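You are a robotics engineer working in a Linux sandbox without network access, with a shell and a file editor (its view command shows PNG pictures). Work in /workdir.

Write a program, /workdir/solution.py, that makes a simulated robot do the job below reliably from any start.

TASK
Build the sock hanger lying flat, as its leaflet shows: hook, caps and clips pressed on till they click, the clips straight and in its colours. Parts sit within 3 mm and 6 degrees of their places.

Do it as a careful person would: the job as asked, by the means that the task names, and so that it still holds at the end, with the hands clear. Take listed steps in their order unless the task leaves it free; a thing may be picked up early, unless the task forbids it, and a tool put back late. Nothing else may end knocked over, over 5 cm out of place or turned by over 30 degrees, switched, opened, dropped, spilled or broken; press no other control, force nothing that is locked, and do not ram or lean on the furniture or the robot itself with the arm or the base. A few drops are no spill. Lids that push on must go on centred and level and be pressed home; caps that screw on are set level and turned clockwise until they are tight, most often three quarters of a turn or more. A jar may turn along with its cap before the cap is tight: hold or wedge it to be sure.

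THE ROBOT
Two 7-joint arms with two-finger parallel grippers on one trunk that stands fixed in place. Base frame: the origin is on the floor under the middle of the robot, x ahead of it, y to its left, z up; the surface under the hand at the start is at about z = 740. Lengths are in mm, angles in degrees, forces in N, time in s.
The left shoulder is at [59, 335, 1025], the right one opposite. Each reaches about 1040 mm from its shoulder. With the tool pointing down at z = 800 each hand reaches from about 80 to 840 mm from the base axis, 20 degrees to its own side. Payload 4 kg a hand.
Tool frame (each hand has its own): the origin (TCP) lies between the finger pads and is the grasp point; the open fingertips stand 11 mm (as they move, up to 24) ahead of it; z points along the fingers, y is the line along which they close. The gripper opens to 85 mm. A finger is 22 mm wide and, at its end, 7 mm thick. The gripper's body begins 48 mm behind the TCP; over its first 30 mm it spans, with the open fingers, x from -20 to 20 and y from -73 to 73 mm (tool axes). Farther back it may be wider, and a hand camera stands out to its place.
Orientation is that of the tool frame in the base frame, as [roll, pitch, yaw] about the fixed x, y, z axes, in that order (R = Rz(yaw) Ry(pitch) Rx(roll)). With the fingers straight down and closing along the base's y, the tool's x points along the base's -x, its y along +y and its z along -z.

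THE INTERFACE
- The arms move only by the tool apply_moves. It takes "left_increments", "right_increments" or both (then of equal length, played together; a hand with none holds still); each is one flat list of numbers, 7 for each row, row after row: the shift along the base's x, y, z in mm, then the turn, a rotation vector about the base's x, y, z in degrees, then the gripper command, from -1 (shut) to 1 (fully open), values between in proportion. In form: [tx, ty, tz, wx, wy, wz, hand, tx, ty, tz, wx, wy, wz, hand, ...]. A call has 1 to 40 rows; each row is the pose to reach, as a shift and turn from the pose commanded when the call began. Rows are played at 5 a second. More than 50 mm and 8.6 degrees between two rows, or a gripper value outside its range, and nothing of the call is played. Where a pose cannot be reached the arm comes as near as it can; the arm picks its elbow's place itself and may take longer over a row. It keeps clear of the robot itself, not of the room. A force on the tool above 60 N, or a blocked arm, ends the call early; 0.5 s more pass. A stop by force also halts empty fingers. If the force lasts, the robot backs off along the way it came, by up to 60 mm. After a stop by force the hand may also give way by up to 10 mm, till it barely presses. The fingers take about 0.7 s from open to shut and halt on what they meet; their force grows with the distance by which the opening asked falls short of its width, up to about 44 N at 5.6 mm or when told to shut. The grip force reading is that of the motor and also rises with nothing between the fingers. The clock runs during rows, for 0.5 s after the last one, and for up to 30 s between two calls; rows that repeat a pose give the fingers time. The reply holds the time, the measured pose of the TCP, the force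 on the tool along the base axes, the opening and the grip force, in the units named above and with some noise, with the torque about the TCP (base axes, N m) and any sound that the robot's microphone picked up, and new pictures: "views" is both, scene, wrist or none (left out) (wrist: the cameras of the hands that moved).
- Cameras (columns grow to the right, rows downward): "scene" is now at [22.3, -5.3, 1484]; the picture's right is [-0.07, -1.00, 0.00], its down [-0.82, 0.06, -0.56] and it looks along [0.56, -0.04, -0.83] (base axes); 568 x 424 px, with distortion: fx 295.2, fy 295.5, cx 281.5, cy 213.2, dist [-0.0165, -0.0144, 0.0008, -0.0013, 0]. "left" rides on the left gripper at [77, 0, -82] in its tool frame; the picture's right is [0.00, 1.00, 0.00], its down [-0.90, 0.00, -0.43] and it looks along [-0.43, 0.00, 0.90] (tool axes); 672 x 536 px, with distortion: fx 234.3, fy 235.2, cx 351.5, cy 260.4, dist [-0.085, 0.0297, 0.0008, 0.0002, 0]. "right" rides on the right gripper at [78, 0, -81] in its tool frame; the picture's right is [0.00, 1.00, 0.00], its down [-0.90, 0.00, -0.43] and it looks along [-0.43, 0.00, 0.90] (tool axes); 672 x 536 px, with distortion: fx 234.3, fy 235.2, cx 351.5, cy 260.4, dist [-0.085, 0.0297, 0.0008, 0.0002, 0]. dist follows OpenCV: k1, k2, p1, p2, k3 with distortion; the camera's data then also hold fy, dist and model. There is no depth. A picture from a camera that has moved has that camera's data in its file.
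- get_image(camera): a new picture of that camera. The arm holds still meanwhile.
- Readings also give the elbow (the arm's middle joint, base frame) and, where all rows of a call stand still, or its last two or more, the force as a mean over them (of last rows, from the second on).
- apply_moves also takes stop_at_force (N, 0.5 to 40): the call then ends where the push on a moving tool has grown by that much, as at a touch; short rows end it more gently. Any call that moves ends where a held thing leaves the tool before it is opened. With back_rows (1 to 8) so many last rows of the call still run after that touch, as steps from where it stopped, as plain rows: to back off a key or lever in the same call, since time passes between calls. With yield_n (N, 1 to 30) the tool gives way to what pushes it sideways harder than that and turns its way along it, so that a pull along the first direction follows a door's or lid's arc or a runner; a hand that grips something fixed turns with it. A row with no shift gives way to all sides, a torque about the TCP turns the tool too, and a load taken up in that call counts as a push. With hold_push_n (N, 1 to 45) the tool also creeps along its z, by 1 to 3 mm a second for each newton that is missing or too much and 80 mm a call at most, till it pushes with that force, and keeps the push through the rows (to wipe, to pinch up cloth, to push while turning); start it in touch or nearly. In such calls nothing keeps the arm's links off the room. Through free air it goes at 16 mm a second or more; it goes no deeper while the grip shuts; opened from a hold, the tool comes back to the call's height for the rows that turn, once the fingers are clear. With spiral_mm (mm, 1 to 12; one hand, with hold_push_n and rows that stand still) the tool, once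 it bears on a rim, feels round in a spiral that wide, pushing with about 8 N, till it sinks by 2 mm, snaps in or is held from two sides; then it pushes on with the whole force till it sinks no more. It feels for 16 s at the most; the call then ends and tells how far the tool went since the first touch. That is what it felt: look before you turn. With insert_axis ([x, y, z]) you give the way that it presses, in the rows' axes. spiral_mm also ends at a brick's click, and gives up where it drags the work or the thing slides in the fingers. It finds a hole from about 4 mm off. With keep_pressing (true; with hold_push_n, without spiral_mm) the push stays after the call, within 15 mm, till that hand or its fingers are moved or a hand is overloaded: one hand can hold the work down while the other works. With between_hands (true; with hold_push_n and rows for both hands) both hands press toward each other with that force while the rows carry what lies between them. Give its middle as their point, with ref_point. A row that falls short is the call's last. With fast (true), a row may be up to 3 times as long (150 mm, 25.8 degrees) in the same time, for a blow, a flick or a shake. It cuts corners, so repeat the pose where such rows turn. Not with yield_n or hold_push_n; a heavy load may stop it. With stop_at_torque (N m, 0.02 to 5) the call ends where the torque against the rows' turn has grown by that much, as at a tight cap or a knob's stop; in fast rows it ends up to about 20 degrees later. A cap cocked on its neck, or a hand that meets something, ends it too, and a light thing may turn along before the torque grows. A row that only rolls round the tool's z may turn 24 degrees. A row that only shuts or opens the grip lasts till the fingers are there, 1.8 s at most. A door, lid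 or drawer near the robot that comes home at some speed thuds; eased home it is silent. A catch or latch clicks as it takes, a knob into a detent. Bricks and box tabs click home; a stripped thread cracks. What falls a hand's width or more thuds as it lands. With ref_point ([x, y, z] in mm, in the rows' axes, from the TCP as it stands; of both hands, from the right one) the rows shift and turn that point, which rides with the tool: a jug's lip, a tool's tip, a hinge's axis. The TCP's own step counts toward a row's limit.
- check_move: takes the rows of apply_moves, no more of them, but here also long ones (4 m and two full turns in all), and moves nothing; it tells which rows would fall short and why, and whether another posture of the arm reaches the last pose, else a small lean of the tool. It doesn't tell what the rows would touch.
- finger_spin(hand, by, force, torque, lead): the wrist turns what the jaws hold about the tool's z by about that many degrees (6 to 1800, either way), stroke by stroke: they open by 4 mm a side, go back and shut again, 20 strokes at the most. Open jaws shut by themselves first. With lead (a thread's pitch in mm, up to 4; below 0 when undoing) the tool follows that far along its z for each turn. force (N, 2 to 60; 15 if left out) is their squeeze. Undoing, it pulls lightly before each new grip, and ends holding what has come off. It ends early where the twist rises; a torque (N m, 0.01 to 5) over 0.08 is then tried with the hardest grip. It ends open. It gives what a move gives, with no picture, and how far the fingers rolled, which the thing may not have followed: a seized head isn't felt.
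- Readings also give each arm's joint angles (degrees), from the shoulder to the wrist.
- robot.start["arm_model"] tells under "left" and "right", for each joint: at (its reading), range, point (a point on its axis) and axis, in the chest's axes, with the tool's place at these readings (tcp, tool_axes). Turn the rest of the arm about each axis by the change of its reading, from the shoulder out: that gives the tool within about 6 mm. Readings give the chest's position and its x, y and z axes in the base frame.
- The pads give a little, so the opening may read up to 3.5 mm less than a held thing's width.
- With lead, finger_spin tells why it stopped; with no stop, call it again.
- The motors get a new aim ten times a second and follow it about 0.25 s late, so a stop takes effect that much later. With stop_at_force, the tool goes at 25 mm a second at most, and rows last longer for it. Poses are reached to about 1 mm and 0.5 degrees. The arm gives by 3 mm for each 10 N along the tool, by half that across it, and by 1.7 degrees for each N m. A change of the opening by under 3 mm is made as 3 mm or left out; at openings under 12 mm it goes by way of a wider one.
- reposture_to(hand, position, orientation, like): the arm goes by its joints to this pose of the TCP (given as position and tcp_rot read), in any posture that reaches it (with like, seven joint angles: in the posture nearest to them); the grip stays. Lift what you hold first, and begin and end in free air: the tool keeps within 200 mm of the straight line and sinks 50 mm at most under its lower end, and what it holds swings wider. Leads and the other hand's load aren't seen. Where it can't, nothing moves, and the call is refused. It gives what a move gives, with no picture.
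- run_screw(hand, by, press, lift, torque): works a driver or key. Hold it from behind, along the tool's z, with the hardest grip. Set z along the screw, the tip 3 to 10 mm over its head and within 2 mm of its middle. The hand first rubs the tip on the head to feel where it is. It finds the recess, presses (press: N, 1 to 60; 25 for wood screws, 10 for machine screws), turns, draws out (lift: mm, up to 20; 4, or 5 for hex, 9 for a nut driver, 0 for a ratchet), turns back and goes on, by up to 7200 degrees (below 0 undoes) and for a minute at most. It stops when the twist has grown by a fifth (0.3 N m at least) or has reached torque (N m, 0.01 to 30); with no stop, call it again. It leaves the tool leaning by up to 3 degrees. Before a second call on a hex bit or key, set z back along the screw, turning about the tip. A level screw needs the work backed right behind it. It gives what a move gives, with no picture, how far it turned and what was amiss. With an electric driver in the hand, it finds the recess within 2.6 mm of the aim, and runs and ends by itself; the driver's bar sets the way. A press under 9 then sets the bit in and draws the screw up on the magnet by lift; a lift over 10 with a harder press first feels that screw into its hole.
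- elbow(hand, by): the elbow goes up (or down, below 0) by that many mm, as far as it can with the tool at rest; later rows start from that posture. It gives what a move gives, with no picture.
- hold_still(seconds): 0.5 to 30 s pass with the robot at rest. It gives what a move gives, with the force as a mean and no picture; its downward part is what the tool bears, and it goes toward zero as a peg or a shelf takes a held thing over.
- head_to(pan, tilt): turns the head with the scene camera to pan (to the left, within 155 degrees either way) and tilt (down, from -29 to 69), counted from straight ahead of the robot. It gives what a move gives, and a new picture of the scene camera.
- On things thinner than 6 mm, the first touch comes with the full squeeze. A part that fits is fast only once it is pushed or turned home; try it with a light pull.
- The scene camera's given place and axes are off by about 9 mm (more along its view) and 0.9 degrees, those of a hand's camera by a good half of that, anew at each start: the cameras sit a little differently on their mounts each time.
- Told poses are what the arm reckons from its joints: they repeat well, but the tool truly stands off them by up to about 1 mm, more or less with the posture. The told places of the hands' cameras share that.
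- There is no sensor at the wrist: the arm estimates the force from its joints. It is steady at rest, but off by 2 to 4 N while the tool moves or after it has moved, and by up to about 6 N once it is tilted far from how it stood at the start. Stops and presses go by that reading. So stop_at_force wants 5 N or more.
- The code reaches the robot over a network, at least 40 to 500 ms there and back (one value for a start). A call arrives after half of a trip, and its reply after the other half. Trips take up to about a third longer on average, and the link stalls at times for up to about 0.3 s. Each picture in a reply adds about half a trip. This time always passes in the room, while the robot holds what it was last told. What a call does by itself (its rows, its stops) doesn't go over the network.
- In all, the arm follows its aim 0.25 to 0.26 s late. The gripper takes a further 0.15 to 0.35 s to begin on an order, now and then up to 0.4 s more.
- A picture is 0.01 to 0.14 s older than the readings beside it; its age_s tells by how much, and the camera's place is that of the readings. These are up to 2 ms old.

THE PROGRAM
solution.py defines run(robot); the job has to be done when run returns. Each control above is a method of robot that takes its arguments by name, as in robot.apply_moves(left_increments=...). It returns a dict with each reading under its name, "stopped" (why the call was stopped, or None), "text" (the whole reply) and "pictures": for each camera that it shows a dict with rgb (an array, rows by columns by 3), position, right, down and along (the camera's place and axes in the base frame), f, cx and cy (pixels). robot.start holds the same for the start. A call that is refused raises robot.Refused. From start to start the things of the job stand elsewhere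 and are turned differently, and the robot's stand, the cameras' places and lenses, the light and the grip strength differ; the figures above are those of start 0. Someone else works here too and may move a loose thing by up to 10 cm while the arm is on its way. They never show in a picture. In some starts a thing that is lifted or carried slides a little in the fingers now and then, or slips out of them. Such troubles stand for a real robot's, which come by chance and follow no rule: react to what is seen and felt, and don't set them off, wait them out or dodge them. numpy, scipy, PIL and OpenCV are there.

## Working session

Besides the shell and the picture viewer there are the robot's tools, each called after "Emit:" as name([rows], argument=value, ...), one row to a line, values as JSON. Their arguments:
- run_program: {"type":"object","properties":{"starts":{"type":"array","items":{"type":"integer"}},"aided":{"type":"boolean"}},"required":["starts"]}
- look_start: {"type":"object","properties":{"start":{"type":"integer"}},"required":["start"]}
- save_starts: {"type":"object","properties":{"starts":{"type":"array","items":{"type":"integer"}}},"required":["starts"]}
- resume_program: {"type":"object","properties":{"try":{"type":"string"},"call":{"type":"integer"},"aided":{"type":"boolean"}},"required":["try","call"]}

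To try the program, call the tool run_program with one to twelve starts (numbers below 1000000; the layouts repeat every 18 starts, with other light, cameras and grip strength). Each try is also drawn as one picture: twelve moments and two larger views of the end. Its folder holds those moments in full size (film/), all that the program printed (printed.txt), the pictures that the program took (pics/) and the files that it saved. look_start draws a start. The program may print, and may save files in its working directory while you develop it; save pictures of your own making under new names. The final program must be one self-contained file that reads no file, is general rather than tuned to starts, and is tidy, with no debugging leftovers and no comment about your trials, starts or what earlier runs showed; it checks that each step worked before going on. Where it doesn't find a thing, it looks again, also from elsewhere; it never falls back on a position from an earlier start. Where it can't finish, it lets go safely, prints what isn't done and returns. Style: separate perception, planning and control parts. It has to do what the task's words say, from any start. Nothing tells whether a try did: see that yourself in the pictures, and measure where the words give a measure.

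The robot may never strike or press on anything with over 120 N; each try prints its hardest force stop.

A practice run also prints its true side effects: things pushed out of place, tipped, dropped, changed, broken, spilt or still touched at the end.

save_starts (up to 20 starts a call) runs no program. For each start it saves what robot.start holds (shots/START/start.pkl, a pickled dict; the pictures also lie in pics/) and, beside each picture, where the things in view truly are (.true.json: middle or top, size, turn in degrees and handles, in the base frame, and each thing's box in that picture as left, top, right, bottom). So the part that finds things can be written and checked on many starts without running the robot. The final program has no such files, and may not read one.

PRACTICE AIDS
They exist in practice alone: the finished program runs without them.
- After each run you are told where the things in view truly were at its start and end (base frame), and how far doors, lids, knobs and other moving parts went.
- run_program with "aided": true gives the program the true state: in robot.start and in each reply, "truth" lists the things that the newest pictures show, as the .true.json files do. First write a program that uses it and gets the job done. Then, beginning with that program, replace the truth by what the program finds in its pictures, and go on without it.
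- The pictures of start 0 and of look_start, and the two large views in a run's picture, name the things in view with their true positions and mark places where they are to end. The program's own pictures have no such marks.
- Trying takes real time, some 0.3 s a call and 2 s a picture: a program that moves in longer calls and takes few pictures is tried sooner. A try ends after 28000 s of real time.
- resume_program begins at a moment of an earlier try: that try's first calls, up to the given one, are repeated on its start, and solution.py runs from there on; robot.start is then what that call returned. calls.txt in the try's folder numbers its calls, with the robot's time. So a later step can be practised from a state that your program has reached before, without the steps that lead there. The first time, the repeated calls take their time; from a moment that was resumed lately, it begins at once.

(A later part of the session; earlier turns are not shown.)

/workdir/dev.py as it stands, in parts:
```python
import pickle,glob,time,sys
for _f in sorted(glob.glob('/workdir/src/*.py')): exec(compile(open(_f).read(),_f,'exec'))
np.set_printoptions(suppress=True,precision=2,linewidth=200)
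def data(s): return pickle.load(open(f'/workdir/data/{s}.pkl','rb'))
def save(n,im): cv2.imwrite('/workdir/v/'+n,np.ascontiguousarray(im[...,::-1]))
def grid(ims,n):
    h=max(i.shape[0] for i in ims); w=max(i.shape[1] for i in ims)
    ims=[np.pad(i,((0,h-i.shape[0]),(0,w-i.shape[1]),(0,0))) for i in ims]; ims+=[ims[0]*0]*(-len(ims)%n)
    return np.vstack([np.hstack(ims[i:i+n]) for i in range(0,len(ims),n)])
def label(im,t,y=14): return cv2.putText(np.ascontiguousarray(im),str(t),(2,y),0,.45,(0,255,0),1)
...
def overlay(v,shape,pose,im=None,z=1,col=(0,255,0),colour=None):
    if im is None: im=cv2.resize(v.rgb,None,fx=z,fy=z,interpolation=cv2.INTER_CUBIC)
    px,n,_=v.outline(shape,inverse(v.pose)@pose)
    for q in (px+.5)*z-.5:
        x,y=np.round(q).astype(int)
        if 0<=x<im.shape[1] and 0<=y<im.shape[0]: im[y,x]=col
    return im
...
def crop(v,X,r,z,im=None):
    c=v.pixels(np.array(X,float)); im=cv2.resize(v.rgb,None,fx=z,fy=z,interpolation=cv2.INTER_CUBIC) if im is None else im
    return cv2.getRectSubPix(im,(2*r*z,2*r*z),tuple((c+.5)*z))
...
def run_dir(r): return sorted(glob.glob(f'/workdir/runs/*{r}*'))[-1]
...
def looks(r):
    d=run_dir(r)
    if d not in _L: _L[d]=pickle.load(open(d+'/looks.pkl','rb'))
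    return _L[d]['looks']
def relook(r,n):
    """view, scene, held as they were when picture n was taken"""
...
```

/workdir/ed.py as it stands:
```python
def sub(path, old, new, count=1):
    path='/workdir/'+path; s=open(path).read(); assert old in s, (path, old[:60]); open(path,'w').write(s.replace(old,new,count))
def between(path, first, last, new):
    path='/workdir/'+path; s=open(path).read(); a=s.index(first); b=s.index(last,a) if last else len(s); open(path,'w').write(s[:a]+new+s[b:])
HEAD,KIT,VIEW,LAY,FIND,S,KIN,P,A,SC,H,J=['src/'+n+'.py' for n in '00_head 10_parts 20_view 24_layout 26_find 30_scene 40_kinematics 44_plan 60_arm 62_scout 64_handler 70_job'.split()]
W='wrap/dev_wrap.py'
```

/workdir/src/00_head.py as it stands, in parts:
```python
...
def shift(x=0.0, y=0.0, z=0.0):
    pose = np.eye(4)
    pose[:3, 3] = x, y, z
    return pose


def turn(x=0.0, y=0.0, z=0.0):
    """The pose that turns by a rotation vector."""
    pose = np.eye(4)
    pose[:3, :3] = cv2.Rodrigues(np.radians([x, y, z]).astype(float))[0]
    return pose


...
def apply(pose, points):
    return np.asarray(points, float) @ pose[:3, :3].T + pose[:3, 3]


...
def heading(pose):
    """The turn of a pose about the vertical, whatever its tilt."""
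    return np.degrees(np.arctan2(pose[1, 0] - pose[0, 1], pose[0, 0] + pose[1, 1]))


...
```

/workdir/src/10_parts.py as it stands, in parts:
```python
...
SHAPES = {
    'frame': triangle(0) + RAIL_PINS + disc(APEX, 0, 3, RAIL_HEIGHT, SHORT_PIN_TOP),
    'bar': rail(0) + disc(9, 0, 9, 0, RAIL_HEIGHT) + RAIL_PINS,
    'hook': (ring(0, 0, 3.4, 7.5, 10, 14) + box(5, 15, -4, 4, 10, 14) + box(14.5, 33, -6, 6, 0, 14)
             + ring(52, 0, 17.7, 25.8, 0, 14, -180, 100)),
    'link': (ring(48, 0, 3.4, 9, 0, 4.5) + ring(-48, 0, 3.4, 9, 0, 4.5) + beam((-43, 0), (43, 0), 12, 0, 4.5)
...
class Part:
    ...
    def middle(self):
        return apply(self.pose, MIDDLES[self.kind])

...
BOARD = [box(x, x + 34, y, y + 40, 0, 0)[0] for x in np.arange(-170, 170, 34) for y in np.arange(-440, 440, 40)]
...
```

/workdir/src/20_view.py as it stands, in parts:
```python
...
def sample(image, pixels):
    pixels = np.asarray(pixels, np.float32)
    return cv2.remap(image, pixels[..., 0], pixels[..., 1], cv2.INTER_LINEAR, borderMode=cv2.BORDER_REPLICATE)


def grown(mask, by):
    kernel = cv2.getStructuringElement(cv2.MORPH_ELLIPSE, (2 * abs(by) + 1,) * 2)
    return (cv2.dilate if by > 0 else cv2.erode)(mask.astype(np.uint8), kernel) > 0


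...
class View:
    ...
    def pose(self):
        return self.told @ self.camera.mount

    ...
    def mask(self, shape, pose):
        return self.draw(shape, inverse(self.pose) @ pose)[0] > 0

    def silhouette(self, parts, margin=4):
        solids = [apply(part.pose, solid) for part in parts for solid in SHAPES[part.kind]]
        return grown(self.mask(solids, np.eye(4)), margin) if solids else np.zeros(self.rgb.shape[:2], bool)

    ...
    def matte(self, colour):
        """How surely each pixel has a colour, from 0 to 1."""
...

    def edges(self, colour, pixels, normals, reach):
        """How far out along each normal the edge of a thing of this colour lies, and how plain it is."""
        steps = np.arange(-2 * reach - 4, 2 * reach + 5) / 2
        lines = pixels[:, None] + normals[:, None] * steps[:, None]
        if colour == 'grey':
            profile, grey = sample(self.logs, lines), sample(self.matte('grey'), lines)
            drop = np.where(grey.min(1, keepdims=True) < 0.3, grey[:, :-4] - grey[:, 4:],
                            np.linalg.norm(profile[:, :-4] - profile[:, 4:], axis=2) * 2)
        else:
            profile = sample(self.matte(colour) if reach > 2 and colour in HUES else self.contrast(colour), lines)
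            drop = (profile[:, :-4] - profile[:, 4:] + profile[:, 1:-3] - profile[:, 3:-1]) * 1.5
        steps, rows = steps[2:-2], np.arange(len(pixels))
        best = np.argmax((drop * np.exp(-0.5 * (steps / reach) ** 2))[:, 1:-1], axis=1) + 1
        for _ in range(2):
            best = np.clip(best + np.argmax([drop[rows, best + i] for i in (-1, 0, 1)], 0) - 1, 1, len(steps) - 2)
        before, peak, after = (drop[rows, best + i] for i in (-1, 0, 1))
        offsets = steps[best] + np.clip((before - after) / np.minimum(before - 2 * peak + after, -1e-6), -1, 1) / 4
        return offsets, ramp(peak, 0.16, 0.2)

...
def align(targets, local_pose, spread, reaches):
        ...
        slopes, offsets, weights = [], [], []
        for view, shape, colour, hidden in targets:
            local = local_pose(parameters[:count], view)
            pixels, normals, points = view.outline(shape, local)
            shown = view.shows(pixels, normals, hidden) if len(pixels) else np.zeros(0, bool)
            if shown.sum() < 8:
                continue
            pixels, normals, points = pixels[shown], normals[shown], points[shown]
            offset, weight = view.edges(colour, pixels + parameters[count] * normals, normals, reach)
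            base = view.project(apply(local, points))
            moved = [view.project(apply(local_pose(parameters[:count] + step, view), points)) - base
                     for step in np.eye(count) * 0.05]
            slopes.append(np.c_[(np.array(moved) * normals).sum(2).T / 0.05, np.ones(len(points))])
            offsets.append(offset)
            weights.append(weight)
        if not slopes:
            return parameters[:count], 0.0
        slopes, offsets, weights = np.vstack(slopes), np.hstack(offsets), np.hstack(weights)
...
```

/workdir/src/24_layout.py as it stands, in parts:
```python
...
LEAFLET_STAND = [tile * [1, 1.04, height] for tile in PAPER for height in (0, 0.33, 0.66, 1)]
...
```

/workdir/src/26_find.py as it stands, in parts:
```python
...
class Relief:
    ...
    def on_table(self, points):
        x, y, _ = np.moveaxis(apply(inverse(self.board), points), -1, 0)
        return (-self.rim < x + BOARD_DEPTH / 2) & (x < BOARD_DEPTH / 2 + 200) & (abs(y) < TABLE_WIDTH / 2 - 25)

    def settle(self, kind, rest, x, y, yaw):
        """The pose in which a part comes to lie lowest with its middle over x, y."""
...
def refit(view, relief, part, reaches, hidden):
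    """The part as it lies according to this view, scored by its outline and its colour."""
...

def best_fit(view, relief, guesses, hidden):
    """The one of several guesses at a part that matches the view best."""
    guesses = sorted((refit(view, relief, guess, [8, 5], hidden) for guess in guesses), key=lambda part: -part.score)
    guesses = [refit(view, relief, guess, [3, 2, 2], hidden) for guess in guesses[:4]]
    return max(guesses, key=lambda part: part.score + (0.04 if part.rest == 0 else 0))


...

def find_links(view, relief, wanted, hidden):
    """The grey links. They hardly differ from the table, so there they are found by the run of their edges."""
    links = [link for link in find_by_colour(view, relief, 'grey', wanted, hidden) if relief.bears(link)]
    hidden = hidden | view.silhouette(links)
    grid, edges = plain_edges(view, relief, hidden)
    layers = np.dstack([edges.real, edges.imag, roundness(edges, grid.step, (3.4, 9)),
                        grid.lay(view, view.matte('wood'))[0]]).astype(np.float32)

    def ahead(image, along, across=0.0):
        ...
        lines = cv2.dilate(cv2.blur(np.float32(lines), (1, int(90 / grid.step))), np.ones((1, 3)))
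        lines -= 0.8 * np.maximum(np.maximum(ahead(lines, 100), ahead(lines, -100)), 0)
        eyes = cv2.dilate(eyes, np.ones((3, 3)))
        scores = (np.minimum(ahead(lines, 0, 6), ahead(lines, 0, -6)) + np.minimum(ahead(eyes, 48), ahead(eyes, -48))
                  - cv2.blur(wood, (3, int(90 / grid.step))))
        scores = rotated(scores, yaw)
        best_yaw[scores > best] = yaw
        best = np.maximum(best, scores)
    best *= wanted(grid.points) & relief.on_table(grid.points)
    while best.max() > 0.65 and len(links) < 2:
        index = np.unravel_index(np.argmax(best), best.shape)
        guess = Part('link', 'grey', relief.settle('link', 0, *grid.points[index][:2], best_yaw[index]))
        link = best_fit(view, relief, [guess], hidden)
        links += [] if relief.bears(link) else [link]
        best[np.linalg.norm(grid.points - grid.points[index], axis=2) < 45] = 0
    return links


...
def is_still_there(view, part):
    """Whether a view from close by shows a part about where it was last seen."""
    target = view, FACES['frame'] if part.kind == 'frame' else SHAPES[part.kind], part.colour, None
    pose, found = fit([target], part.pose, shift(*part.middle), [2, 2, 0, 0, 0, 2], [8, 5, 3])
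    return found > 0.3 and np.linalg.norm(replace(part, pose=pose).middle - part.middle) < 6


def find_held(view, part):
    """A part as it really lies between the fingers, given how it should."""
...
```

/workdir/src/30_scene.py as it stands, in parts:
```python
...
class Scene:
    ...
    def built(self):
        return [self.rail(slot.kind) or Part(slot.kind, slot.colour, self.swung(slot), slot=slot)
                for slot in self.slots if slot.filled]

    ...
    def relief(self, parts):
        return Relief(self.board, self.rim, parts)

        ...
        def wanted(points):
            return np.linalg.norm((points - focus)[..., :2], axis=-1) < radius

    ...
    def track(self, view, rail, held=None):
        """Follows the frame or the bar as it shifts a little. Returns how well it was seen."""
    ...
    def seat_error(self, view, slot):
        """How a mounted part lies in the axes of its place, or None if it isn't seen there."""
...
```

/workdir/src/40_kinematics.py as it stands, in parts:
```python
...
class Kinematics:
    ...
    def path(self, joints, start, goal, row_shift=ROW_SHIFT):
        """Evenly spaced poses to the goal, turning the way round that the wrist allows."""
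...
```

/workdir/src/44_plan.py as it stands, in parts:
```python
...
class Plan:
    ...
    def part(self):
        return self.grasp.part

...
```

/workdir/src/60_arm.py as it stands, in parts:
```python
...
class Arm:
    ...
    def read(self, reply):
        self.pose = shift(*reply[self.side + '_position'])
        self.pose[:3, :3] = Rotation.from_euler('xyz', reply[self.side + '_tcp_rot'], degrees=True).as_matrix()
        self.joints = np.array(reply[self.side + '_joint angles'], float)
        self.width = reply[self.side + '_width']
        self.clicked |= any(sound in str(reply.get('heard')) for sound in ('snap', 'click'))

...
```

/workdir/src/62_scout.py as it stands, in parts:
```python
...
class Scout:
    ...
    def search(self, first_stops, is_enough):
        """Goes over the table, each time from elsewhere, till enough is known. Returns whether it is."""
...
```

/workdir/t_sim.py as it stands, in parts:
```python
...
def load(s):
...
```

```bash
cd /workdir && cat > t_off.py <<'EOF'
from dev import *
import os,re
def truths(lay):
    T={}
    for f in glob.glob(f'shots/{lay}/**/*.true.json',recursive=True):
        J=json.load(open(f)); J=J if isinstance(J,list) else J.get('things',J)
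        for t in J:
            if 'link' in t['name']: T[tuple(t['centre'])]=t
    if os.path.exists(f'data/{lay}.pkl'):
        for t in data(lay)['things']:
            if 'link' in t['name']: T[tuple(t['centre'])]=t
    return [t for t in T.values() if abs(t['centre'][2]-755)>0.6 or t.get('tilt',0)>1]
if __name__=='__main__':
    TR={l:truths(l) for l in range(18)}; out=[]
    print({l:[(t['centre'],t.get('tilt')) for t in T] for l,T in TR.items() if T})
    for d in sorted(glob.glob('runs/0[3-8]*')):
        if not os.path.exists(d+'/looks.pkl') or not os.path.exists(d+'/log.txt'): continue
        run=d.split('/')[-1]; lay=int(run.split('start')[1])%18; log=open(d+'/log.txt').read()
        if 'find_workplace' not in log or run_dir(run).split('/')[-1]!=run: continue
        for t in TR[lay]:
            n=None
            for line in log.split('\n'):
                m=re.search(r'observe view(\d+) \[\s*(\S+)\s+(\S+)\s+\S+\s*\] (\d+)',line)
                if m and int(m[4])<200 and np.hypot(float(m[2])-t['centre'][0],float(m[3])-t['centre'][1])<40: out.append((run,int(m[1]),t))
                m=re.search(r'> (pick G|nudge Nudge)\(.*?grey link r\d \[(\S+) (\S+)',line)
                if m and np.hypot(float(m[2])-t['centre'][0],float(m[3])-t['centre'][1])<40: break
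    pickle.dump(out,open('data/offlinks.pkl','wb')); import collections; print(len(out),collections.Counter(t.get('tilt',0) for _,_,t in out))
EOF
python3 t_off.py
```

```text
{2: [([815.0, -351.0, 746.0], 0)], 3: [([850.0, -178.0, 746.0], 0)], 4: [([772.0, 266.0, 751.0], 5), ([774.0, -408.0, 751.0], 7)], 5: [([854.0, -494.0, 748.0], 111)], 8: [([889.0, -176.0, 746.0], 0)], 9: [([738.0, -342.0, 753.0], 23)], 10: [([773.0, 480.0, 754.0], 20), ([758.0, -413.0, 753.0], 20)], 15: [([749.0, 365.0, 752.0], 6)], 17: [([806.0, 415.0, 753.0], 6), ([898.0, -227.0, 746.0], 0)]}
31 Counter({0: 9, 111: 6, 23: 6, 6: 4, 5: 2, 7: 2, 20: 2})
```

```bash
cd /workdir && cat > t_off2.py <<'EOF'
from dev import *
import dev
D=pickle.load(open('data/offlinks.pkl','rb'))
def one(i):
    run,n,t=D[i]; v,sc,h=relook(run,n); relief=sc.relief(sc.built()); c=np.array(t['centre'],float)
    hidden=grown(v.mask(LEAFLET_STAND,sc.leaflet),6)|v.silhouette(sc.built()+[p for p in sc.loose if p.kind!='link'])
    G=[]; bf=dev.best_fit
    def spy(view,relief,guesses,hidden): G.append(guesses); return bf(view,relief,guesses,hidden)
    dev.best_fit=spy
    ps=find_links(v,relief,lambda P:np.linalg.norm((P-c)[...,:2],axis=-1)<40,hidden); dev.best_fit=bf
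    def e(p): return f'r{p.rest} s{p.score:.2f} e{np.linalg.norm((apply(p.pose,[0,0,6.5])-c)[:2]):4.1f} a{(p.yaw-t["yaw"])%180-90:+3.0f}'
    if not ps: return f'{run} {n} none',crop(v,c,85,2)
    g=G[-1][0]; alts=[bf(v,relief,[Part('link','grey',relief.settle('link',r,*g.middle[:2],g.yaw+a),r)],hidden) for r,a in ((0,0),(1,0),(1,180))]
    im=np.uint8(255*(cv2.resize(v.rgb,None,fx=2,fy=2,interpolation=cv2.INTER_CUBIC)/255.)**.75)
    return f'{i} {run} {n} tilt{t.get("tilt",0):3d}: {e(ps[0])} | '+' | '.join(map(e,alts)),label(crop(v,c,70,2,overlay(v,SHAPES['link'],ps[0].pose,im,2)),i)
if __name__=='__main__':
    import multiprocessing as mp
    cv2.setNumThreads(1); order=sorted(range(len(D)),key=lambda i:D[i][2].get('tilt',0))
    R=mp.Pool(2).map(one,order)
    for r in R: print(r[0])
    save('a.png',grid([r[1] for r in R[-18:]],6))
EOF
python3 t_off2.py
```

```text
2 033_start53 132 tilt  0: r0 s0.72 e 0.2 a -0 | r0 s0.72 e 0.2 a -0 | r1 s0.67 e 2.8 a -1 | r1 s0.62 e 3.6 a +0
3 033_start56 120 tilt  0: r0 s0.68 e 1.6 a +1 | r0 s0.68 e 1.6 a +1 | r1 s0.70 e 4.9 a +1 | r1 s0.62 e 0.9 a +4
4 034_start57 150 tilt  0: r0 s0.74 e 2.4 a +0 | r0 s0.74 e 2.4 a +0 | r1 s0.61 e 1.5 a -5 | r1 s0.68 e 2.7 a +0
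8 034_start62 145 tilt  0: r0 s0.64 e 1.5 a -0 | r0 s0.64 e 1.5 a -0 | r1 s0.63 e 2.4 a -0 | r1 s0.59 e 2.0 a +0
18 040_start71 129 tilt  0: r0 s0.72 e 1.3 a -0 | r0 s0.72 e 1.3 a -0 | r1 s0.67 e 2.6 a -1 | r1 s0.61 e 1.2 a +4
19 040_start74 120 tilt  0: r0 s0.70 e 1.9 a +0 | r0 s0.70 e 1.9 a +0 | r1 s0.71 e 3.2 a -0 | r1 s0.63 e 0.7 a +4
20 043_start75 172 tilt  0: r0 s0.71 e 2.5 a +0 | r0 s0.71 e 2.5 a +0 | r1 s0.63 e 2.9 a -0 | r1 s0.70 e 2.7 a +0
24 043_start80 123 tilt  0: r0 s0.65 e 1.4 a -0 | r0 s0.65 e 1.4 a -0 | r1 s0.64 e 2.2 a -1 | r1 s0.62 e 1.0 a +0
26 068_start93 156 tilt  0: r0 s0.77 e 1.3 a +0 | r0 s0.77 e 1.3 a +0 | r1 s0.65 e 2.3 a +1 | r1 s0.69 e 1.9 a +0
5 034_start58 151 tilt  5: r0 s0.81 e 2.4 a -0 | r0 s0.81 e 2.4 a -0 | r1 s0.44 e 8.0 a +2 | r1 s0.36 e 7.5 a -0
21 043_start76 149 tilt  5: r0 s0.78 e 1.1 a -0 | r0 s0.78 e 1.1 a -0 | r1 s0.45 e 5.9 a +2 | r1 s0.50 e 2.7 a -1
0 033_start51 215 tilt  6: r0 s0.76 e 0.7 a -1 | r0 s0.76 e 0.7 a -1 | r1 s0.42 e 5.4 a +2 | r1 s0.50 e 3.1 a -2
1 033_start53 166 tilt  6: r0 s0.67 e 1.5 a -0 | r0 s0.67 e 1.5 a -0 | r1 s0.50 e 2.5 a +2 | r1 s0.50 e 3.3 a -3
16 040_start69 140 tilt  6: r0 s0.67 e 1.6 a -1 | r0 s0.67 e 1.6 a -1 | r1 s0.36 e 6.0 a +1 | r1 s0.33 e 6.3 a -3
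17 040_start71 164 tilt  6: r0 s0.70 e 2.9 a -0 | r0 s0.70 e 2.9 a -0 | r1 s0.50 e 2.9 a +2 | r1 s0.52 e 3.6 a -2
6 034_start58 115 tilt  7: r0 s0.67 e 0.8 a -0 | r0 s0.67 e 0.8 a -0 | r1 s0.56 e 1.3 a -0 | r1 s0.28 e 3.3 a +1
22 043_start76 117 tilt  7: r0 s0.28 e 0.2 a +1 | r0 s0.28 e 0.2 a +1 | r1 s0.65 e 2.8 a -3 | r1 s0.32 e 2.2 a +1
14 035_start64 302 tilt 20: r0 s0.79 e 1.7 a -3 | r0 s0.79 e 1.7 a -3 | r1 s0.24 e 1.9 a -2 | r1 s0.64 e 2.5 a -3
15 035_start64 129 tilt 20: r0 s0.75 e 1.0 a +1 | r0 s0.75 e 1.0 a +1 | r1 s0.17 e 1.2 a +1 | r1 s0.64 e 1.1 a +2
9 035_start63 203 tilt 23: r0 s0.70 e 3.2 a-11 | r0 s0.70 e 3.2 a-11 | r1 s0.74 e 1.9 a-11 | r1 s0.70 e 3.6 a -6
10 035_start63 242 tilt 23: r0 s0.81 e 7.1 a -8 | r0 s0.81 e 7.1 a -8 | r1 s0.52 e 4.6 a -6 | r1 s0.65 e 4.6 a -7
11 035_start63 244 tilt 23: r0 s0.64 e 2.1 a-12 | r0 s0.64 e 2.1 a-12 | r1 s0.71 e 1.3 a-11 | r1 s0.74 e 2.6 a -9
12 035_start63 282 tilt 23: r0 s0.79 e 7.1 a -8 | r0 s0.79 e 7.1 a -8 | r1 s0.32 e 6.2 a -1 | r1 s0.63 e 7.3 a -8
13 035_start63 284 tilt 23: r0 s0.66 e 5.5 a -5 | r0 s0.66 e 5.5 a -5 | r1 s0.36 e 4.7 a -4 | r1 s0.71 e 4.4 a -7
25 043_start81 203 tilt 23: r0 s0.81 e 1.6 a -1 | r0 s0.81 e 1.6 a -1 | r1 s0.59 e 1.5 a -3 | r1 s0.39 e 2.1 a +0
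7 034_start59 149 tilt111: r0 s0.65 e 1.5 a +0 | r0 s0.65 e 1.5 a +0 | r1 s0.79 e 0.9 a +0 | r1 s0.62 e11.5 a +2
23 043_start77 147 tilt111: r0 s0.69 e 3.6 a +1 | r0 s0.69 e 3.6 a +1 | r1 s0.78 e 0.4 a +0 | r1 s0.66 e 5.7 a +1
27 068_start95 166 tilt111: r0 s0.64 e 5.5 a +1 | r0 s0.64 e 5.5 a +1 | r1 s0.65 e 4.4 a -0 | r1 s0.64 e 7.5 a -3
28 085_start185 158 tilt111: r0 s0.61 e 8.2 a +5 | r0 s0.61 e 8.2 a +5 | r1 s0.64 e 4.2 a +0 | r1 s0.70 e 7.8 a +0
29 085_start59 167 tilt111: r0 s0.66 e 4.4 a +0 | r0 s0.66 e 4.4 a +0 | r1 s0.81 e 0.5 a +0 | r1 s0.66 e 9.0 a +3
30 085_start77 149 tilt111: r0 s0.63 e 7.4 a +6 | r0 s0.63 e 7.4 a +6 | r1 s0.69 e 3.5 a -2 | r1 s0.64 e 7.5 a -1
```

View /workdir/v/a.png

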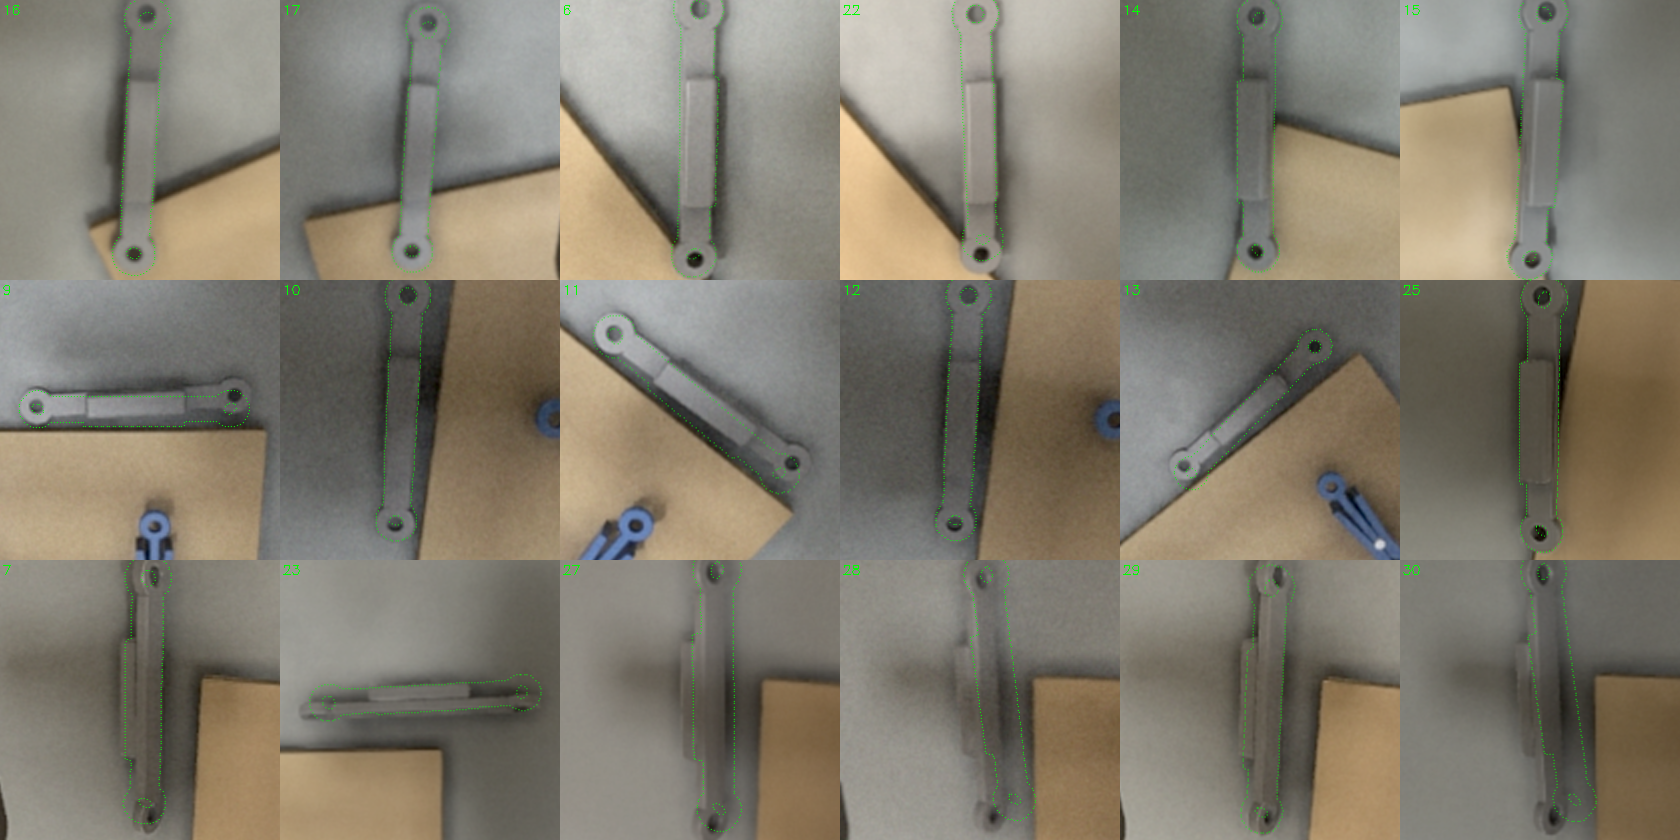

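```bash
cd /workdir && cp -r src src_bak9 && cat > /tmp/e3.py <<'EOF'
import sys; sys.path.insert(0,'/workdir')
from ed import *
sub(VIEW,'''    def edges(self, colour, pixels, normals, reach):''','''    def edges(self, colour, pixels, normals, reach, hidden=None):''')
sub(VIEW,'''            drop = np.where(grey.min(1, keepdims=True) < 0.3, grey[:, :-4] - grey[:, 4:],
                            np.linalg.norm(profile[:, :-4] - profile[:, 4:], axis=2) * 2)
''','''            free = 1 if hidden is None else sample(np.float32(~hidden), lines[:, 2:-2])
            drop = (grey[:, :-4] - grey[:, 4:]) * free
            drop = np.where(drop.max(1, keepdims=True) > 0.4, drop,
                            np.linalg.norm(profile[:, :-4] - profile[:, 4:], axis=2) * 2 * free)
''')
sub(VIEW,"normals, normals, reach)\n","normals, normals, reach, hidden)\n")
sub(FIND,'''    best *= wanted(grid.points) & relief.on_table(grid.points)
''','''    best *= wanted(grid.points) & relief.on_table(grid.points)
    board = view.mask(BOARD, relief.board)
    hidden = hidden | grown(board, 3) & ~grown(board, -2)
''')
EOF
python3 /tmp/e3.py; python3 t_off2.py
```

```text
2 033_start53 132 tilt  0: r0 s0.72 e 0.2 a -0 | r0 s0.72 e 0.2 a -0 | r1 s0.67 e 2.8 a -1 | r1 s0.62 e 3.6 a +0
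3 033_start56 120 tilt  0: r0 s0.68 e 1.6 a +1 | r0 s0.68 e 1.6 a +1 | r1 s0.70 e 4.9 a +1 | r1 s0.62 e 0.9 a +4
4 034_start57 150 tilt  0: r0 s0.74 e 2.4 a +0 | r0 s0.74 e 2.4 a +0 | r1 s0.61 e 1.5 a -5 | r1 s0.68 e 2.7 a +0
8 034_start62 145 tilt  0: r0 s0.64 e 1.5 a -0 | r0 s0.64 e 1.5 a -0 | r1 s0.63 e 2.4 a -0 | r1 s0.59 e 2.0 a +0
18 040_start71 129 tilt  0: r0 s0.72 e 1.3 a -0 | r0 s0.72 e 1.3 a -0 | r1 s0.67 e 2.6 a -1 | r1 s0.61 e 1.2 a +4
19 040_start74 120 tilt  0: r0 s0.69 e 2.0 a +0 | r0 s0.69 e 2.0 a +0 | r1 s0.71 e 3.2 a -0 | r1 s0.63 e 0.4 a +4
20 043_start75 172 tilt  0: r0 s0.71 e 2.5 a +0 | r0 s0.71 e 2.5 a +0 | r1 s0.63 e 2.9 a -0 | r1 s0.70 e 2.7 a +0
24 043_start80 123 tilt  0: r0 s0.65 e 1.4 a -0 | r0 s0.65 e 1.4 a -0 | r1 s0.64 e 2.2 a -1 | r1 s0.62 e 1.0 a +0
26 068_start93 156 tilt  0: r0 s0.77 e 1.3 a +0 | r0 s0.77 e 1.3 a +0 | r1 s0.65 e 2.3 a +1 | r1 s0.69 e 1.9 a +0
5 034_start58 151 tilt  5: r0 s0.82 e 2.3 a -0 | r0 s0.81 e 2.4 a -0 | r1 s0.52 e 6.1 a +2 | r1 s0.40 e 7.3 a -0
21 043_start76 149 tilt  5: r0 s0.79 e 0.8 a -0 | r0 s0.77 e 1.1 a -0 | r1 s0.45 e 5.9 a +2 | r1 s0.51 e 2.7 a -1
0 033_start51 215 tilt  6: r0 s0.75 e 0.7 a -1 | r0 s0.75 e 0.7 a -1 | r1 s0.42 e 5.4 a +2 | r1 s0.48 e 3.0 a -2
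1 033_start53 166 tilt  6: r0 s0.67 e 2.3 a -0 | r0 s0.66 e 1.7 a -0 | r1 s0.50 e 2.6 a +2 | r1 s0.50 e 3.2 a -3
16 040_start69 140 tilt  6: r0 s0.66 e 1.6 a -1 | r0 s0.66 e 1.6 a -1 | r1 s0.35 e 6.5 a +1 | r1 s0.47 e 3.1 a -3
17 040_start71 164 tilt  6: r0 s0.69 e 3.0 a -1 | r0 s0.69 e 2.9 a -0 | r1 s0.51 e 3.0 a +2 | r1 s0.47 e 2.8 a +1
6 034_start58 115 tilt  7: r0 s0.67 e 0.8 a -0 | r0 s0.67 e 0.8 a -0 | r1 s0.56 e 1.3 a -0 | r1 s0.27 e 3.3 a +1
22 043_start76 117 tilt  7: r0 s0.73 e 0.2 a +0 | r0 s0.73 e 0.5 a +0 | r1 s0.65 e 2.8 a -3 | r1 s0.32 e 2.2 a +1
14 035_start64 302 tilt 20: r0 s0.78 e 1.6 a -3 | r0 s0.79 e 1.6 a -3 | r1 s0.25 e 1.9 a -2 | r1 s0.64 e 2.4 a -3
15 035_start64 129 tilt 20: r0 s0.75 e 0.8 a +1 | r0 s0.76 e 1.2 a +1 | r1 s0.20 e 1.1 a +1 | r1 s0.65 e 1.1 a +1
9 035_start63 203 tilt 23: r0 s0.73 e 6.2 a -8 | r0 s0.70 e 3.0 a-11 | r1 s0.74 e 1.9 a-11 | r1 s0.69 e 3.9 a -6
10 035_start63 242 tilt 23: r0 s0.82 e 7.2 a -8 | r0 s0.80 e 7.1 a -8 | r1 s0.61 e 5.5 a -5 | r1 s0.64 e 4.7 a -7
11 035_start63 244 tilt 23: r0 s0.76 e 6.1 a -8 | r0 s0.63 e 2.3 a-12 | r1 s0.71 e 1.2 a-11 | r1 s0.75 e 2.6 a -9
12 035_start63 282 tilt 23: r0 s0.80 e 7.1 a -8 | r0 s0.78 e 7.1 a -8 | r1 s0.35 e 6.4 a -2 | r1 s0.64 e 5.9 a -8
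13 035_start63 284 tilt 23: r0 s0.73 e 5.8 a -7 | r0 s0.67 e 5.5 a -5 | r1 s0.37 e 4.6 a -3 | r1 s0.70 e 4.2 a -7
25 043_start81 203 tilt 23: r0 s0.82 e 1.3 a -1 | r0 s0.81 e 1.6 a -1 | r1 s0.58 e 1.6 a -4 | r1 s0.37 e 2.0 a +0
7 034_start59 149 tilt111: r0 s0.65 e 1.5 a -0 | r0 s0.66 e 5.8 a +3 | r1 s0.79 e 0.9 a +0 | r1 s0.62 e11.4 a +2
23 043_start77 147 tilt111: r0 s0.69 e 3.6 a +1 | r0 s0.69 e 3.6 a +1 | r1 s0.78 e 0.4 a +0 | r1 s0.66 e 5.7 a +1
27 068_start95 166 tilt111: r0 s0.65 e 5.4 a +0 | r0 s0.64 e 5.5 a +2 | r1 s0.66 e 4.5 a -0 | r1 s0.64 e 7.5 a -3
28 085_start185 158 tilt111: r0 s0.64 e 5.4 a +0 | r0 s0.60 e 8.4 a +6 | r1 s0.64 e 4.2 a +0 | r1 s0.70 e 7.8 a +0
29 085_start59 167 tilt111: r0 s0.66 e 4.2 a -0 | r0 s0.66 e 4.3 a +0 | r1 s0.81 e 0.5 a +0 | r1 s0.65 e 9.0 a +3
30 085_start77 149 tilt111: r0 s0.69 e 3.1 a -2 | r0 s0.63 e 7.5 a +6 | r1 s0.68 e 4.1 a -1 | r1 s0.64 e 7.5 a -1
```

```bash
cd /workdir && python3 - <<'EOF'
s=open('t_off2.py').read()
s=s.replace("G.append(guesses);","G.append(guesses+[hidden]);")
s=s.replace("g=G[-1][0]; alts=[bf(v,relief,[Part('link','grey',relief.settle('link',r,*g.middle[:2],g.yaw+a),r)],hidden) for r,a in ((0,0),(1,0),(1,180))]",
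"g=ps[0]; hidden=G[-1][-1]; alts=[max((refit(v,relief,Part('link','grey',relief.settle('link',r,*apply(g.pose,[0,o,5])[:2],g.yaw+a),r),[3,3,2,2],hidden) for o in (-5,0,5)),key=lambda p:p.score) for r,a in ((0,0),(1,0),(1,180))]")
open('t_off3.py','w').write(s)
EOF
time python3 t_off3.py
```

```text
2 033_start53 132 tilt  0: r0 s0.72 e 0.2 a -0 | r0 s0.71 e 0.2 a -0 | r1 s0.68 e 3.0 a -1 | r1 s0.66 e 2.2 a +1
3 033_start56 120 tilt  0: r0 s0.68 e 1.6 a +1 | r0 s0.69 e 0.6 a -0 | r1 s0.70 e 5.0 a +1 | r1 s0.66 e 4.6 a +1
4 034_start57 150 tilt  0: r0 s0.74 e 2.4 a +0 | r0 s0.73 e 2.8 a +0 | r1 s0.67 e 2.2 a -0 | r1 s0.68 e 2.6 a +0
8 034_start62 145 tilt  0: r0 s0.64 e 1.5 a -0 | r0 s0.69 e 1.3 a -0 | r1 s0.64 e 2.4 a -0 | r1 s0.62 e 2.7 a -2
18 040_start71 129 tilt  0: r0 s0.72 e 1.3 a -0 | r0 s0.72 e 1.5 a -0 | r1 s0.67 e 2.6 a -1 | r1 s0.66 e 2.4 a +0
19 040_start74 120 tilt  0: r0 s0.69 e 2.0 a +0 | r0 s0.70 e 1.9 a +0 | r1 s0.71 e 3.2 a -1 | r1 s0.65 e 3.0 a +1
20 043_start75 172 tilt  0: r0 s0.71 e 2.5 a +0 | r0 s0.71 e 2.7 a +0 | r1 s0.67 e 2.9 a +1 | r1 s0.70 e 2.7 a +0
24 043_start80 123 tilt  0: r0 s0.65 e 1.4 a -0 | r0 s0.69 e 2.6 a -4 | r1 s0.65 e 3.1 a +0 | r1 s0.63 e 1.6 a -0
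26 068_start93 156 tilt  0: r0 s0.77 e 1.3 a +0 | r0 s0.77 e 1.3 a +0 | r1 s0.67 e 2.1 a +1 | r1 s0.70 e 2.4 a +0
5 034_start58 151 tilt  5: r0 s0.82 e 2.3 a -0 | r0 s0.69 e 3.5 a -2 | r1 s0.64 e 4.9 a +1 | r1 s0.53 e 3.0 a -0
21 043_start76 149 tilt  5: r0 s0.79 e 0.8 a -0 | r0 s0.79 e 0.6 a -0 | r1 s0.59 e 3.0 a +1 | r1 s0.52 e 2.7 a -0
0 033_start51 215 tilt  6: r0 s0.75 e 0.7 a -1 | r0 s0.75 e 0.6 a -1 | r1 s0.52 e 2.3 a +1 | r1 s0.53 e 3.4 a -2
1 033_start53 166 tilt  6: r0 s0.67 e 2.3 a -0 | r0 s0.66 e 2.4 a -1 | r1 s0.50 e 2.6 a +2 | r1 s0.50 e 3.2 a -3
16 040_start69 140 tilt  6: r0 s0.66 e 1.6 a -1 | r0 s0.63 e 1.4 a -1 | r1 s0.47 e 2.2 a +2 | r1 s0.49 e 3.2 a -3
17 040_start71 164 tilt  6: r0 s0.69 e 3.0 a -1 | r0 s0.69 e 2.9 a -1 | r1 s0.50 e 3.0 a +2 | r1 s0.52 e 3.3 a -2
6 034_start58 115 tilt  7: r0 s0.67 e 0.8 a -0 | r0 s0.67 e 0.8 a -0 | r1 s0.67 e 2.1 a -3 | r1 s0.42 e 3.4 a +2
22 043_start76 117 tilt  7: r0 s0.73 e 0.2 a +0 | r0 s0.27 e 0.4 a +1 | r1 s0.61 e 2.8 a -3 | r1 s0.52 e 2.7 a +2
14 035_start64 302 tilt 20: r0 s0.78 e 1.6 a -3 | r0 s0.78 e 1.6 a -3 | r1 s0.29 e 2.5 a -0 | r1 s0.66 e 3.9 a +0
15 035_start64 129 tilt 20: r0 s0.75 e 0.8 a +1 | r0 s0.77 e 1.1 a +1 | r1 s0.26 e 1.8 a +4 | r1 s0.73 e 2.2 a -0
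9 035_start63 203 tilt 23: r0 s0.73 e 6.2 a -8 | r0 s0.75 e 7.4 a -8 | r1 s0.75 e 4.2 a -8 | r1 s0.73 e 3.3 a -9
10 035_start63 242 tilt 23: r0 s0.82 e 7.2 a -8 | r0 s0.82 e 7.2 a -8 | r1 s0.71 e 9.0 a -8 | r1 s0.68 e 9.1 a -7
11 035_start63 244 tilt 23: r0 s0.76 e 6.1 a -8 | r0 s0.76 e 6.0 a -8 | r1 s0.74 e 3.7 a -9 | r1 s0.73 e 2.7 a -9
12 035_start63 282 tilt 23: r0 s0.80 e 7.1 a -8 | r0 s0.80 e 7.2 a -8 | r1 s0.72 e 8.8 a -8 | r1 s0.69 e 8.8 a -7
13 035_start63 284 tilt 23: r0 s0.73 e 5.8 a -7 | r0 s0.75 e 7.2 a -8 | r1 s0.77 e 3.8 a -9 | r1 s0.73 e 3.1 a -8
25 043_start81 203 tilt 23: r0 s0.82 e 1.3 a -1 | r0 s0.82 e 1.3 a -1 | r1 s0.74 e 2.6 a -1 | r1 s0.47 e 2.3 a -3
7 034_start59 149 tilt111: r0 s0.65 e 1.5 a -0 | r0 s0.70 e 4.4 a -1 | r1 s0.80 e 0.8 a +0 | r1 s0.70 e 6.3 a +2
23 043_start77 147 tilt111: r0 s0.69 e 3.6 a +1 | r0 s0.69 e 8.0 a +1 | r1 s0.77 e 0.2 a +0 | r1 s0.67 e 5.8 a +1
27 068_start95 166 tilt111: r0 s0.65 e 5.4 a +0 | r0 s0.68 e 1.9 a +2 | r1 s0.70 e 1.6 a +0 | r1 s0.67 e 9.4 a +0
28 085_start185 158 tilt111: r0 s0.64 e 5.4 a +0 | r0 s0.68 e 1.4 a +1 | r1 s0.72 e 1.0 a +0 | r1 s0.70 e 7.8 a +0
29 085_start59 167 tilt111: r0 s0.66 e 4.2 a -0 | r0 s0.68 e 4.8 a -1 | r1 s0.81 e 0.5 a +0 | r1 s0.69 e 7.2 a +0
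30 085_start77 149 tilt111: r0 s0.69 e 3.1 a -2 | r0 s0.70 e 3.1 a -2 | r1 s0.71 e 2.2 a -2 | r1 s0.68 e 7.7 a +0
real	0m14.362s
user	0m24.937s
sys	0m1.550s
```

```bash
cd /workdir && cat > /tmp/e4.py <<'EOF'
import sys; sys.path.insert(0,'/workdir')
from ed import *
between(VIEW,"        if colour == 'grey':\n            profile, grey","        else:\n            profile = sample(self.matte","""        if colour == 'grey':  # against the table only its shading shows
            profile, grey = sample(self.logs, lines), sample(self.matte('grey'), lines)
            free = 1 if hidden is None else sample(np.uint8(~hidden), lines[:, 2:-2])
            drop = (grey[:, :-4] - grey[:, 4:]) * free
            all_grey = (np.abs(drop).max(1) < 0.4) & (grey[:, len(steps) // 2] > 0.3)
            drop[all_grey] = (np.linalg.norm(profile[:, :-4] - profile[:, 4:], axis=2) * 2 * free)[all_grey]
""")
sub(FIND,'''def best_fit(view, relief, guesses, hidden):''','''def likeliest(parts):
    return max(parts, key=lambda part: part.score + (0.04 if part.rest == 0 else 0))


def best_fit(view, relief, guesses, hidden):''')
sub(FIND,'''    guesses = [refit(view, relief, guess, [3, 2, 2], hidden) for guess in guesses[:4]]
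    return max(guesses, key=lambda part: part.score + (0.04 if part.rest == 0 else 0))
''','''    return likeliest(refit(view, relief, guess, [3, 2, 2], hidden) for guess in guesses[:4])
''')
sub(FIND,'''    board = view.mask(BOARD, relief.board)
    hidden = hidden | grown(board, 3) & ~grown(board, -2)
''','')
sub(FIND,'''        guess = Part('link', 'grey', relief.settle('link', 0, *grid.points[index][:2], best_yaw[index]))
        link = best_fit(view, relief, [guess], hidden)
''','''        link = match_link(view, relief, *grid.points[index][:2], best_yaw[index], hidden)
''')
sub(FIND,'''def find_links(view, relief, wanted, hidden):''','''def match_link(view, relief, x, y, yaw, hidden):
    """The link that best explains faint edges on the table. The board's plain edge is left out."""
    board = view.mask(BOARD, relief.board)
    hidden = hidden | grown(board, 3) & ~grown(board, -2)
    rough = best_fit(view, relief, [Part('link', 'grey', relief.settle('link', 0, x, y, yaw))], hidden)
    guesses = [Part('link', 'grey', relief.settle('link', rest, *middle[:2], rough.yaw + flip), rest)
               for middle in rough.middle + np.outer((-5, 0, 5), rough.pose[:3, 1])
               for rest, flip in ((0, 0), (1, 0), (1, 180))]
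    return likeliest([rough] + [refit(view, relief, guess, [3, 3, 2, 2], hidden) for guess in guesses])


def find_links(view, relief, wanted, hidden):''')
EOF
python3 /tmp/e4.py; sed -i "s#glob.glob('/workdir/src/\*.py')#glob.glob('/workdir/'+__import__('os').environ.get('SRC','src')+'/*.py')#" dev.py; head -3 dev.py
cat > t_reg.py <<'EOF'
from dev import *
import os,re
def cases():
    out=[]
    for d in sorted(glob.glob('runs/0[3-8]*')):
        if not os.path.exists(d+'/looks.pkl') or not os.path.exists(d+'/log.txt') or not glob.glob(d+'/pics/*.png'): continue
        run=d.split('/')[-1]; n=None
        if run_dir(run).split('/')[-1]!=run: continue
        for line in open(d+'/log.txt'):
            m=re.search(r'picture (\d+)_',line)
            if m: n=int(m[1])
            if 'held grey link' in line: out.append((run,n,'held'))
            m=re.search(r'seat (the \w+ link)',line)
            if m: out.append((run,n,m[1]))
            m=re.search(r'fresh grey link r\d \[(\S+) (\S+)',line)
            if m: out.append((run,n,(float(m[1]),float(m[2]))))
            if re.search(r'THERE \w+ grey link',line): out.append((run,n,'there'))
    return out
def one(c):
    run,n,what=c
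    try: v,sc,h=relook(run,n)
    except Exception: return None
    if what=='held': p=find_held(v,h); return p.pose,p.score,p.rest
    if what=='there':
        L=[l for l in looks(run) if l['n']==n][0]
        return np.eye(4),float(is_still_there(v,Part(*L['there']))),0
    if isinstance(what,str):
        s=[s for s in sc.slots if s.name==what][0]; sc.track(v,sc.frame); e=sc.seat_error(v,s); return (np.eye(4),0,0) if e is None else (e,1,0)
    relief=sc.relief(sc.built()); hidden=grown(v.mask(LEAFLET_STAND,sc.leaflet),6)|v.silhouette(sc.built()+[p for p in sc.loose if p.kind!='link'])
    ps=find_links(v,relief,lambda P:np.linalg.norm(P[...,:2]-what,axis=-1)<40,hidden)
    return (shift(*ps[0].middle)@turn(z=ps[0].yaw),ps[0].score,ps[0].rest) if ps else (np.eye(4),0,-1)
if __name__=='__main__':
    import multiprocessing as mp
    cv2.setNumThreads(1); C=cases(); print(len(C))
    pickle.dump(dict(zip(C,mp.Pool(2).map(one,C,8))),open('/tmp/reg_'+os.environ.get('SRC','src')+'.pkl','wb'))
EOF
time SRC=src_bak8 python3 t_reg.py; time python3 t_reg.py; cat > t_reg2.py <<'EOF'
from dev import *
A,B=[pickle.load(open(f'/tmp/reg_{s}.pkl','rb')) for s in ('src_bak8','src')]
for k in A:
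    a,b=A[k],B.get(k)
    if a is None or b is None: continue
    d=np.linalg.norm((a[0]-b[0])[:3,3]); h=abs((heading(a[0])-heading(b[0])+90)%180-90) if k[2]!='held' or a[2]==0 else 0
    if d>0.8 or h>1 or abs(a[1]-b[1])>.06 or a[2]!=b[2]: print(k,f'd{d:.1f} h{h:.1f} s{a[1]:.2f}->{b[1]:.2f} r{a[2]}->{b[2]}')
EOF
python3 t_reg2.py
```

```text
import pickle,glob,time,sys
for _f in sorted(glob.glob('/workdir/'+__import__('os').environ.get('SRC','src')+'/*.py')): exec(compile(open(_f).read(),_f,'exec'))
np.set_printoptions(suppress=True,precision=2,linewidth=200)
670
670
('033_start52', 156, (820.4, -525.3)) d1.0 h0.6 s0.78->0.78 r0->0
('033_start56', 120, (816.5, -350.4)) d1.3 h1.0 s0.68->0.69 r0->0
('034_start59', 149, (852.5, -494.2)) d3.5 h0.3 s0.65->0.80 r0->1
('034_start59', 175, 'held') d6.6 h0.0 s0.69->0.61 r1->1
('034_start59', 183, (770.9, -473.7)) d3.6 h0.1 s0.47->0.84 r0->1
('034_start62', 145, (890.5, -176.1)) d1.1 h0.3 s0.64->0.69 r0->0
('035_start63', 203, (740.0, -339.5)) d4.8 h2.9 s0.70->0.75 r0->0
('035_start63', 244, (739.7, -340.4)) d4.1 h3.9 s0.64->0.76 r0->0
('035_start63', 284, (742.2, -340.5)) d4.6 h0.9 s0.66->0.74 r0->0
('035_start64', 837, 'the left link') d1.0 h0.1 s1.00->1.00 r0->0
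('035_start66', 597, 'the left link') d2.0 h0.3 s1.00->1.00 r0->0
('035_start67', 280, 'held') d0.1 h0.1 s0.81->0.74 r0->0
('039_start67', 41, (750.3, -0.8)) d1.2 h0.3 s0.72->0.74 r0->0
('040_start73', 179, (784.5, -313.4)) d1.3 h0.0 s0.84->0.85 r0->0
('040_start74', 120, (815.7, -349.2)) d2.9 h0.8 s0.70->0.70 r0->0
('041_start72', 146, 'the left link') d1.0 h0.4 s1.00->1.00 r0->0
('043_start76', 117, (774.1, -407.8)) d4.6 h1.1 s0.28->0.73 r0->0
('043_start77', 147, (854.6, -497.5)) d5.5 h0.9 s0.69->0.77 r0->1
('043_start78', 531, 'the left link') d1.0 h0.3 s1.00->1.00 r0->0
('043_start78', 610, 'the left link') d1.3 h0.4 s1.00->1.00 r0->0
('043_start80', 123, (890.3, -176.4)) d3.0 h3.3 s0.65->0.69 r0->0
('059_start79', 55, (599.5, -116.1)) d6.6 h0.3 s0.87->0.78 r2->2
('068_start95', 166, (848.7, -495.4)) d4.1 h1.0 s0.64->0.68 r0->0
('068_start95', 190, 'held') d0.6 h0.0 s0.45->0.53 r1->1
('085_start185', 158, (846.4, -497.0)) d8.0 h4.7 s0.61->0.72 r0->1
('085_start185', 174, (842.4, -495.4)) d3.1 h7.3 s0.32->0.67 r0->1
('085_start185', 186, (858.2, -492.8)) d3.6 h0.9 s0.68->0.73 r0->1
('085_start185', 188, (863.6, -497.2)) d6.2 h3.8 s0.65->0.72 r0->0
('085_start59', 167, (852.4, -489.9)) d5.6 h0.4 s0.66->0.81 r0->1
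('085_start59', 176, 'held') d0.9 h0.1 s0.36->0.34 r0->0
('085_start77', 149, (847.4, -497.3)) d4.4 h8.5 s0.63->0.70 r0->0
('085_start77', 164, (849.1, -493.8)) d3.9 h0.1 s0.70->0.76 r0->1
real	1m38.187s
user	2m58.337s
sys	0m6.691s

real	1m37.640s
user	3m4.470s
sys	0m4.517s
```

```bash
cd /workdir && cat > t_tmp.py <<'EOF'
from dev import *
A,B=[pickle.load(open(f'/tmp/reg_{s}.pkl','rb')) for s in ('src_bak8','src')]
ims=[]
for R in (A,B):
  for k in [('034_start59', 175, 'held'),('059_start79', 55, (599.5, -116.1)),('034_start59', 183, (770.9, -473.7))]:
    v,sc,h=relook(*k[:2]); p,s,r=R[k]
    pose=p if k[2]=='held' else sc.relief(sc.built()).settle('link',r,*p[:2,3],heading(p))
    ims.append(crop(v,pose[:3,3],85,3,overlay(v,SHAPES['link'],pose,None,3)))
save('a.png',grid(ims,3))
for k in A:
    if 'link' in k[2] and A[k] and np.linalg.norm((A[k][0]-B[k][0])[:3,3])>.8: print(k,A[k][0][:2,3],B[k][0][:2,3])
EOF
python3 t_tmp.py
```

```text
('035_start64', 837, 'the left link') [0.38 2.13] [-0.63  2.14]
('035_start66', 597, 'the left link') [1.   0.89] [-1.02  0.89]
('041_start72', 146, 'the left link') [-1.13  2.54] [-0.1   2.39]
('043_start78', 531, 'the left link') [-0.11  2.84] [0.87 2.76]
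('043_start78', 610, 'the left link') [-0.51  1.05] [0.82 0.87]
```

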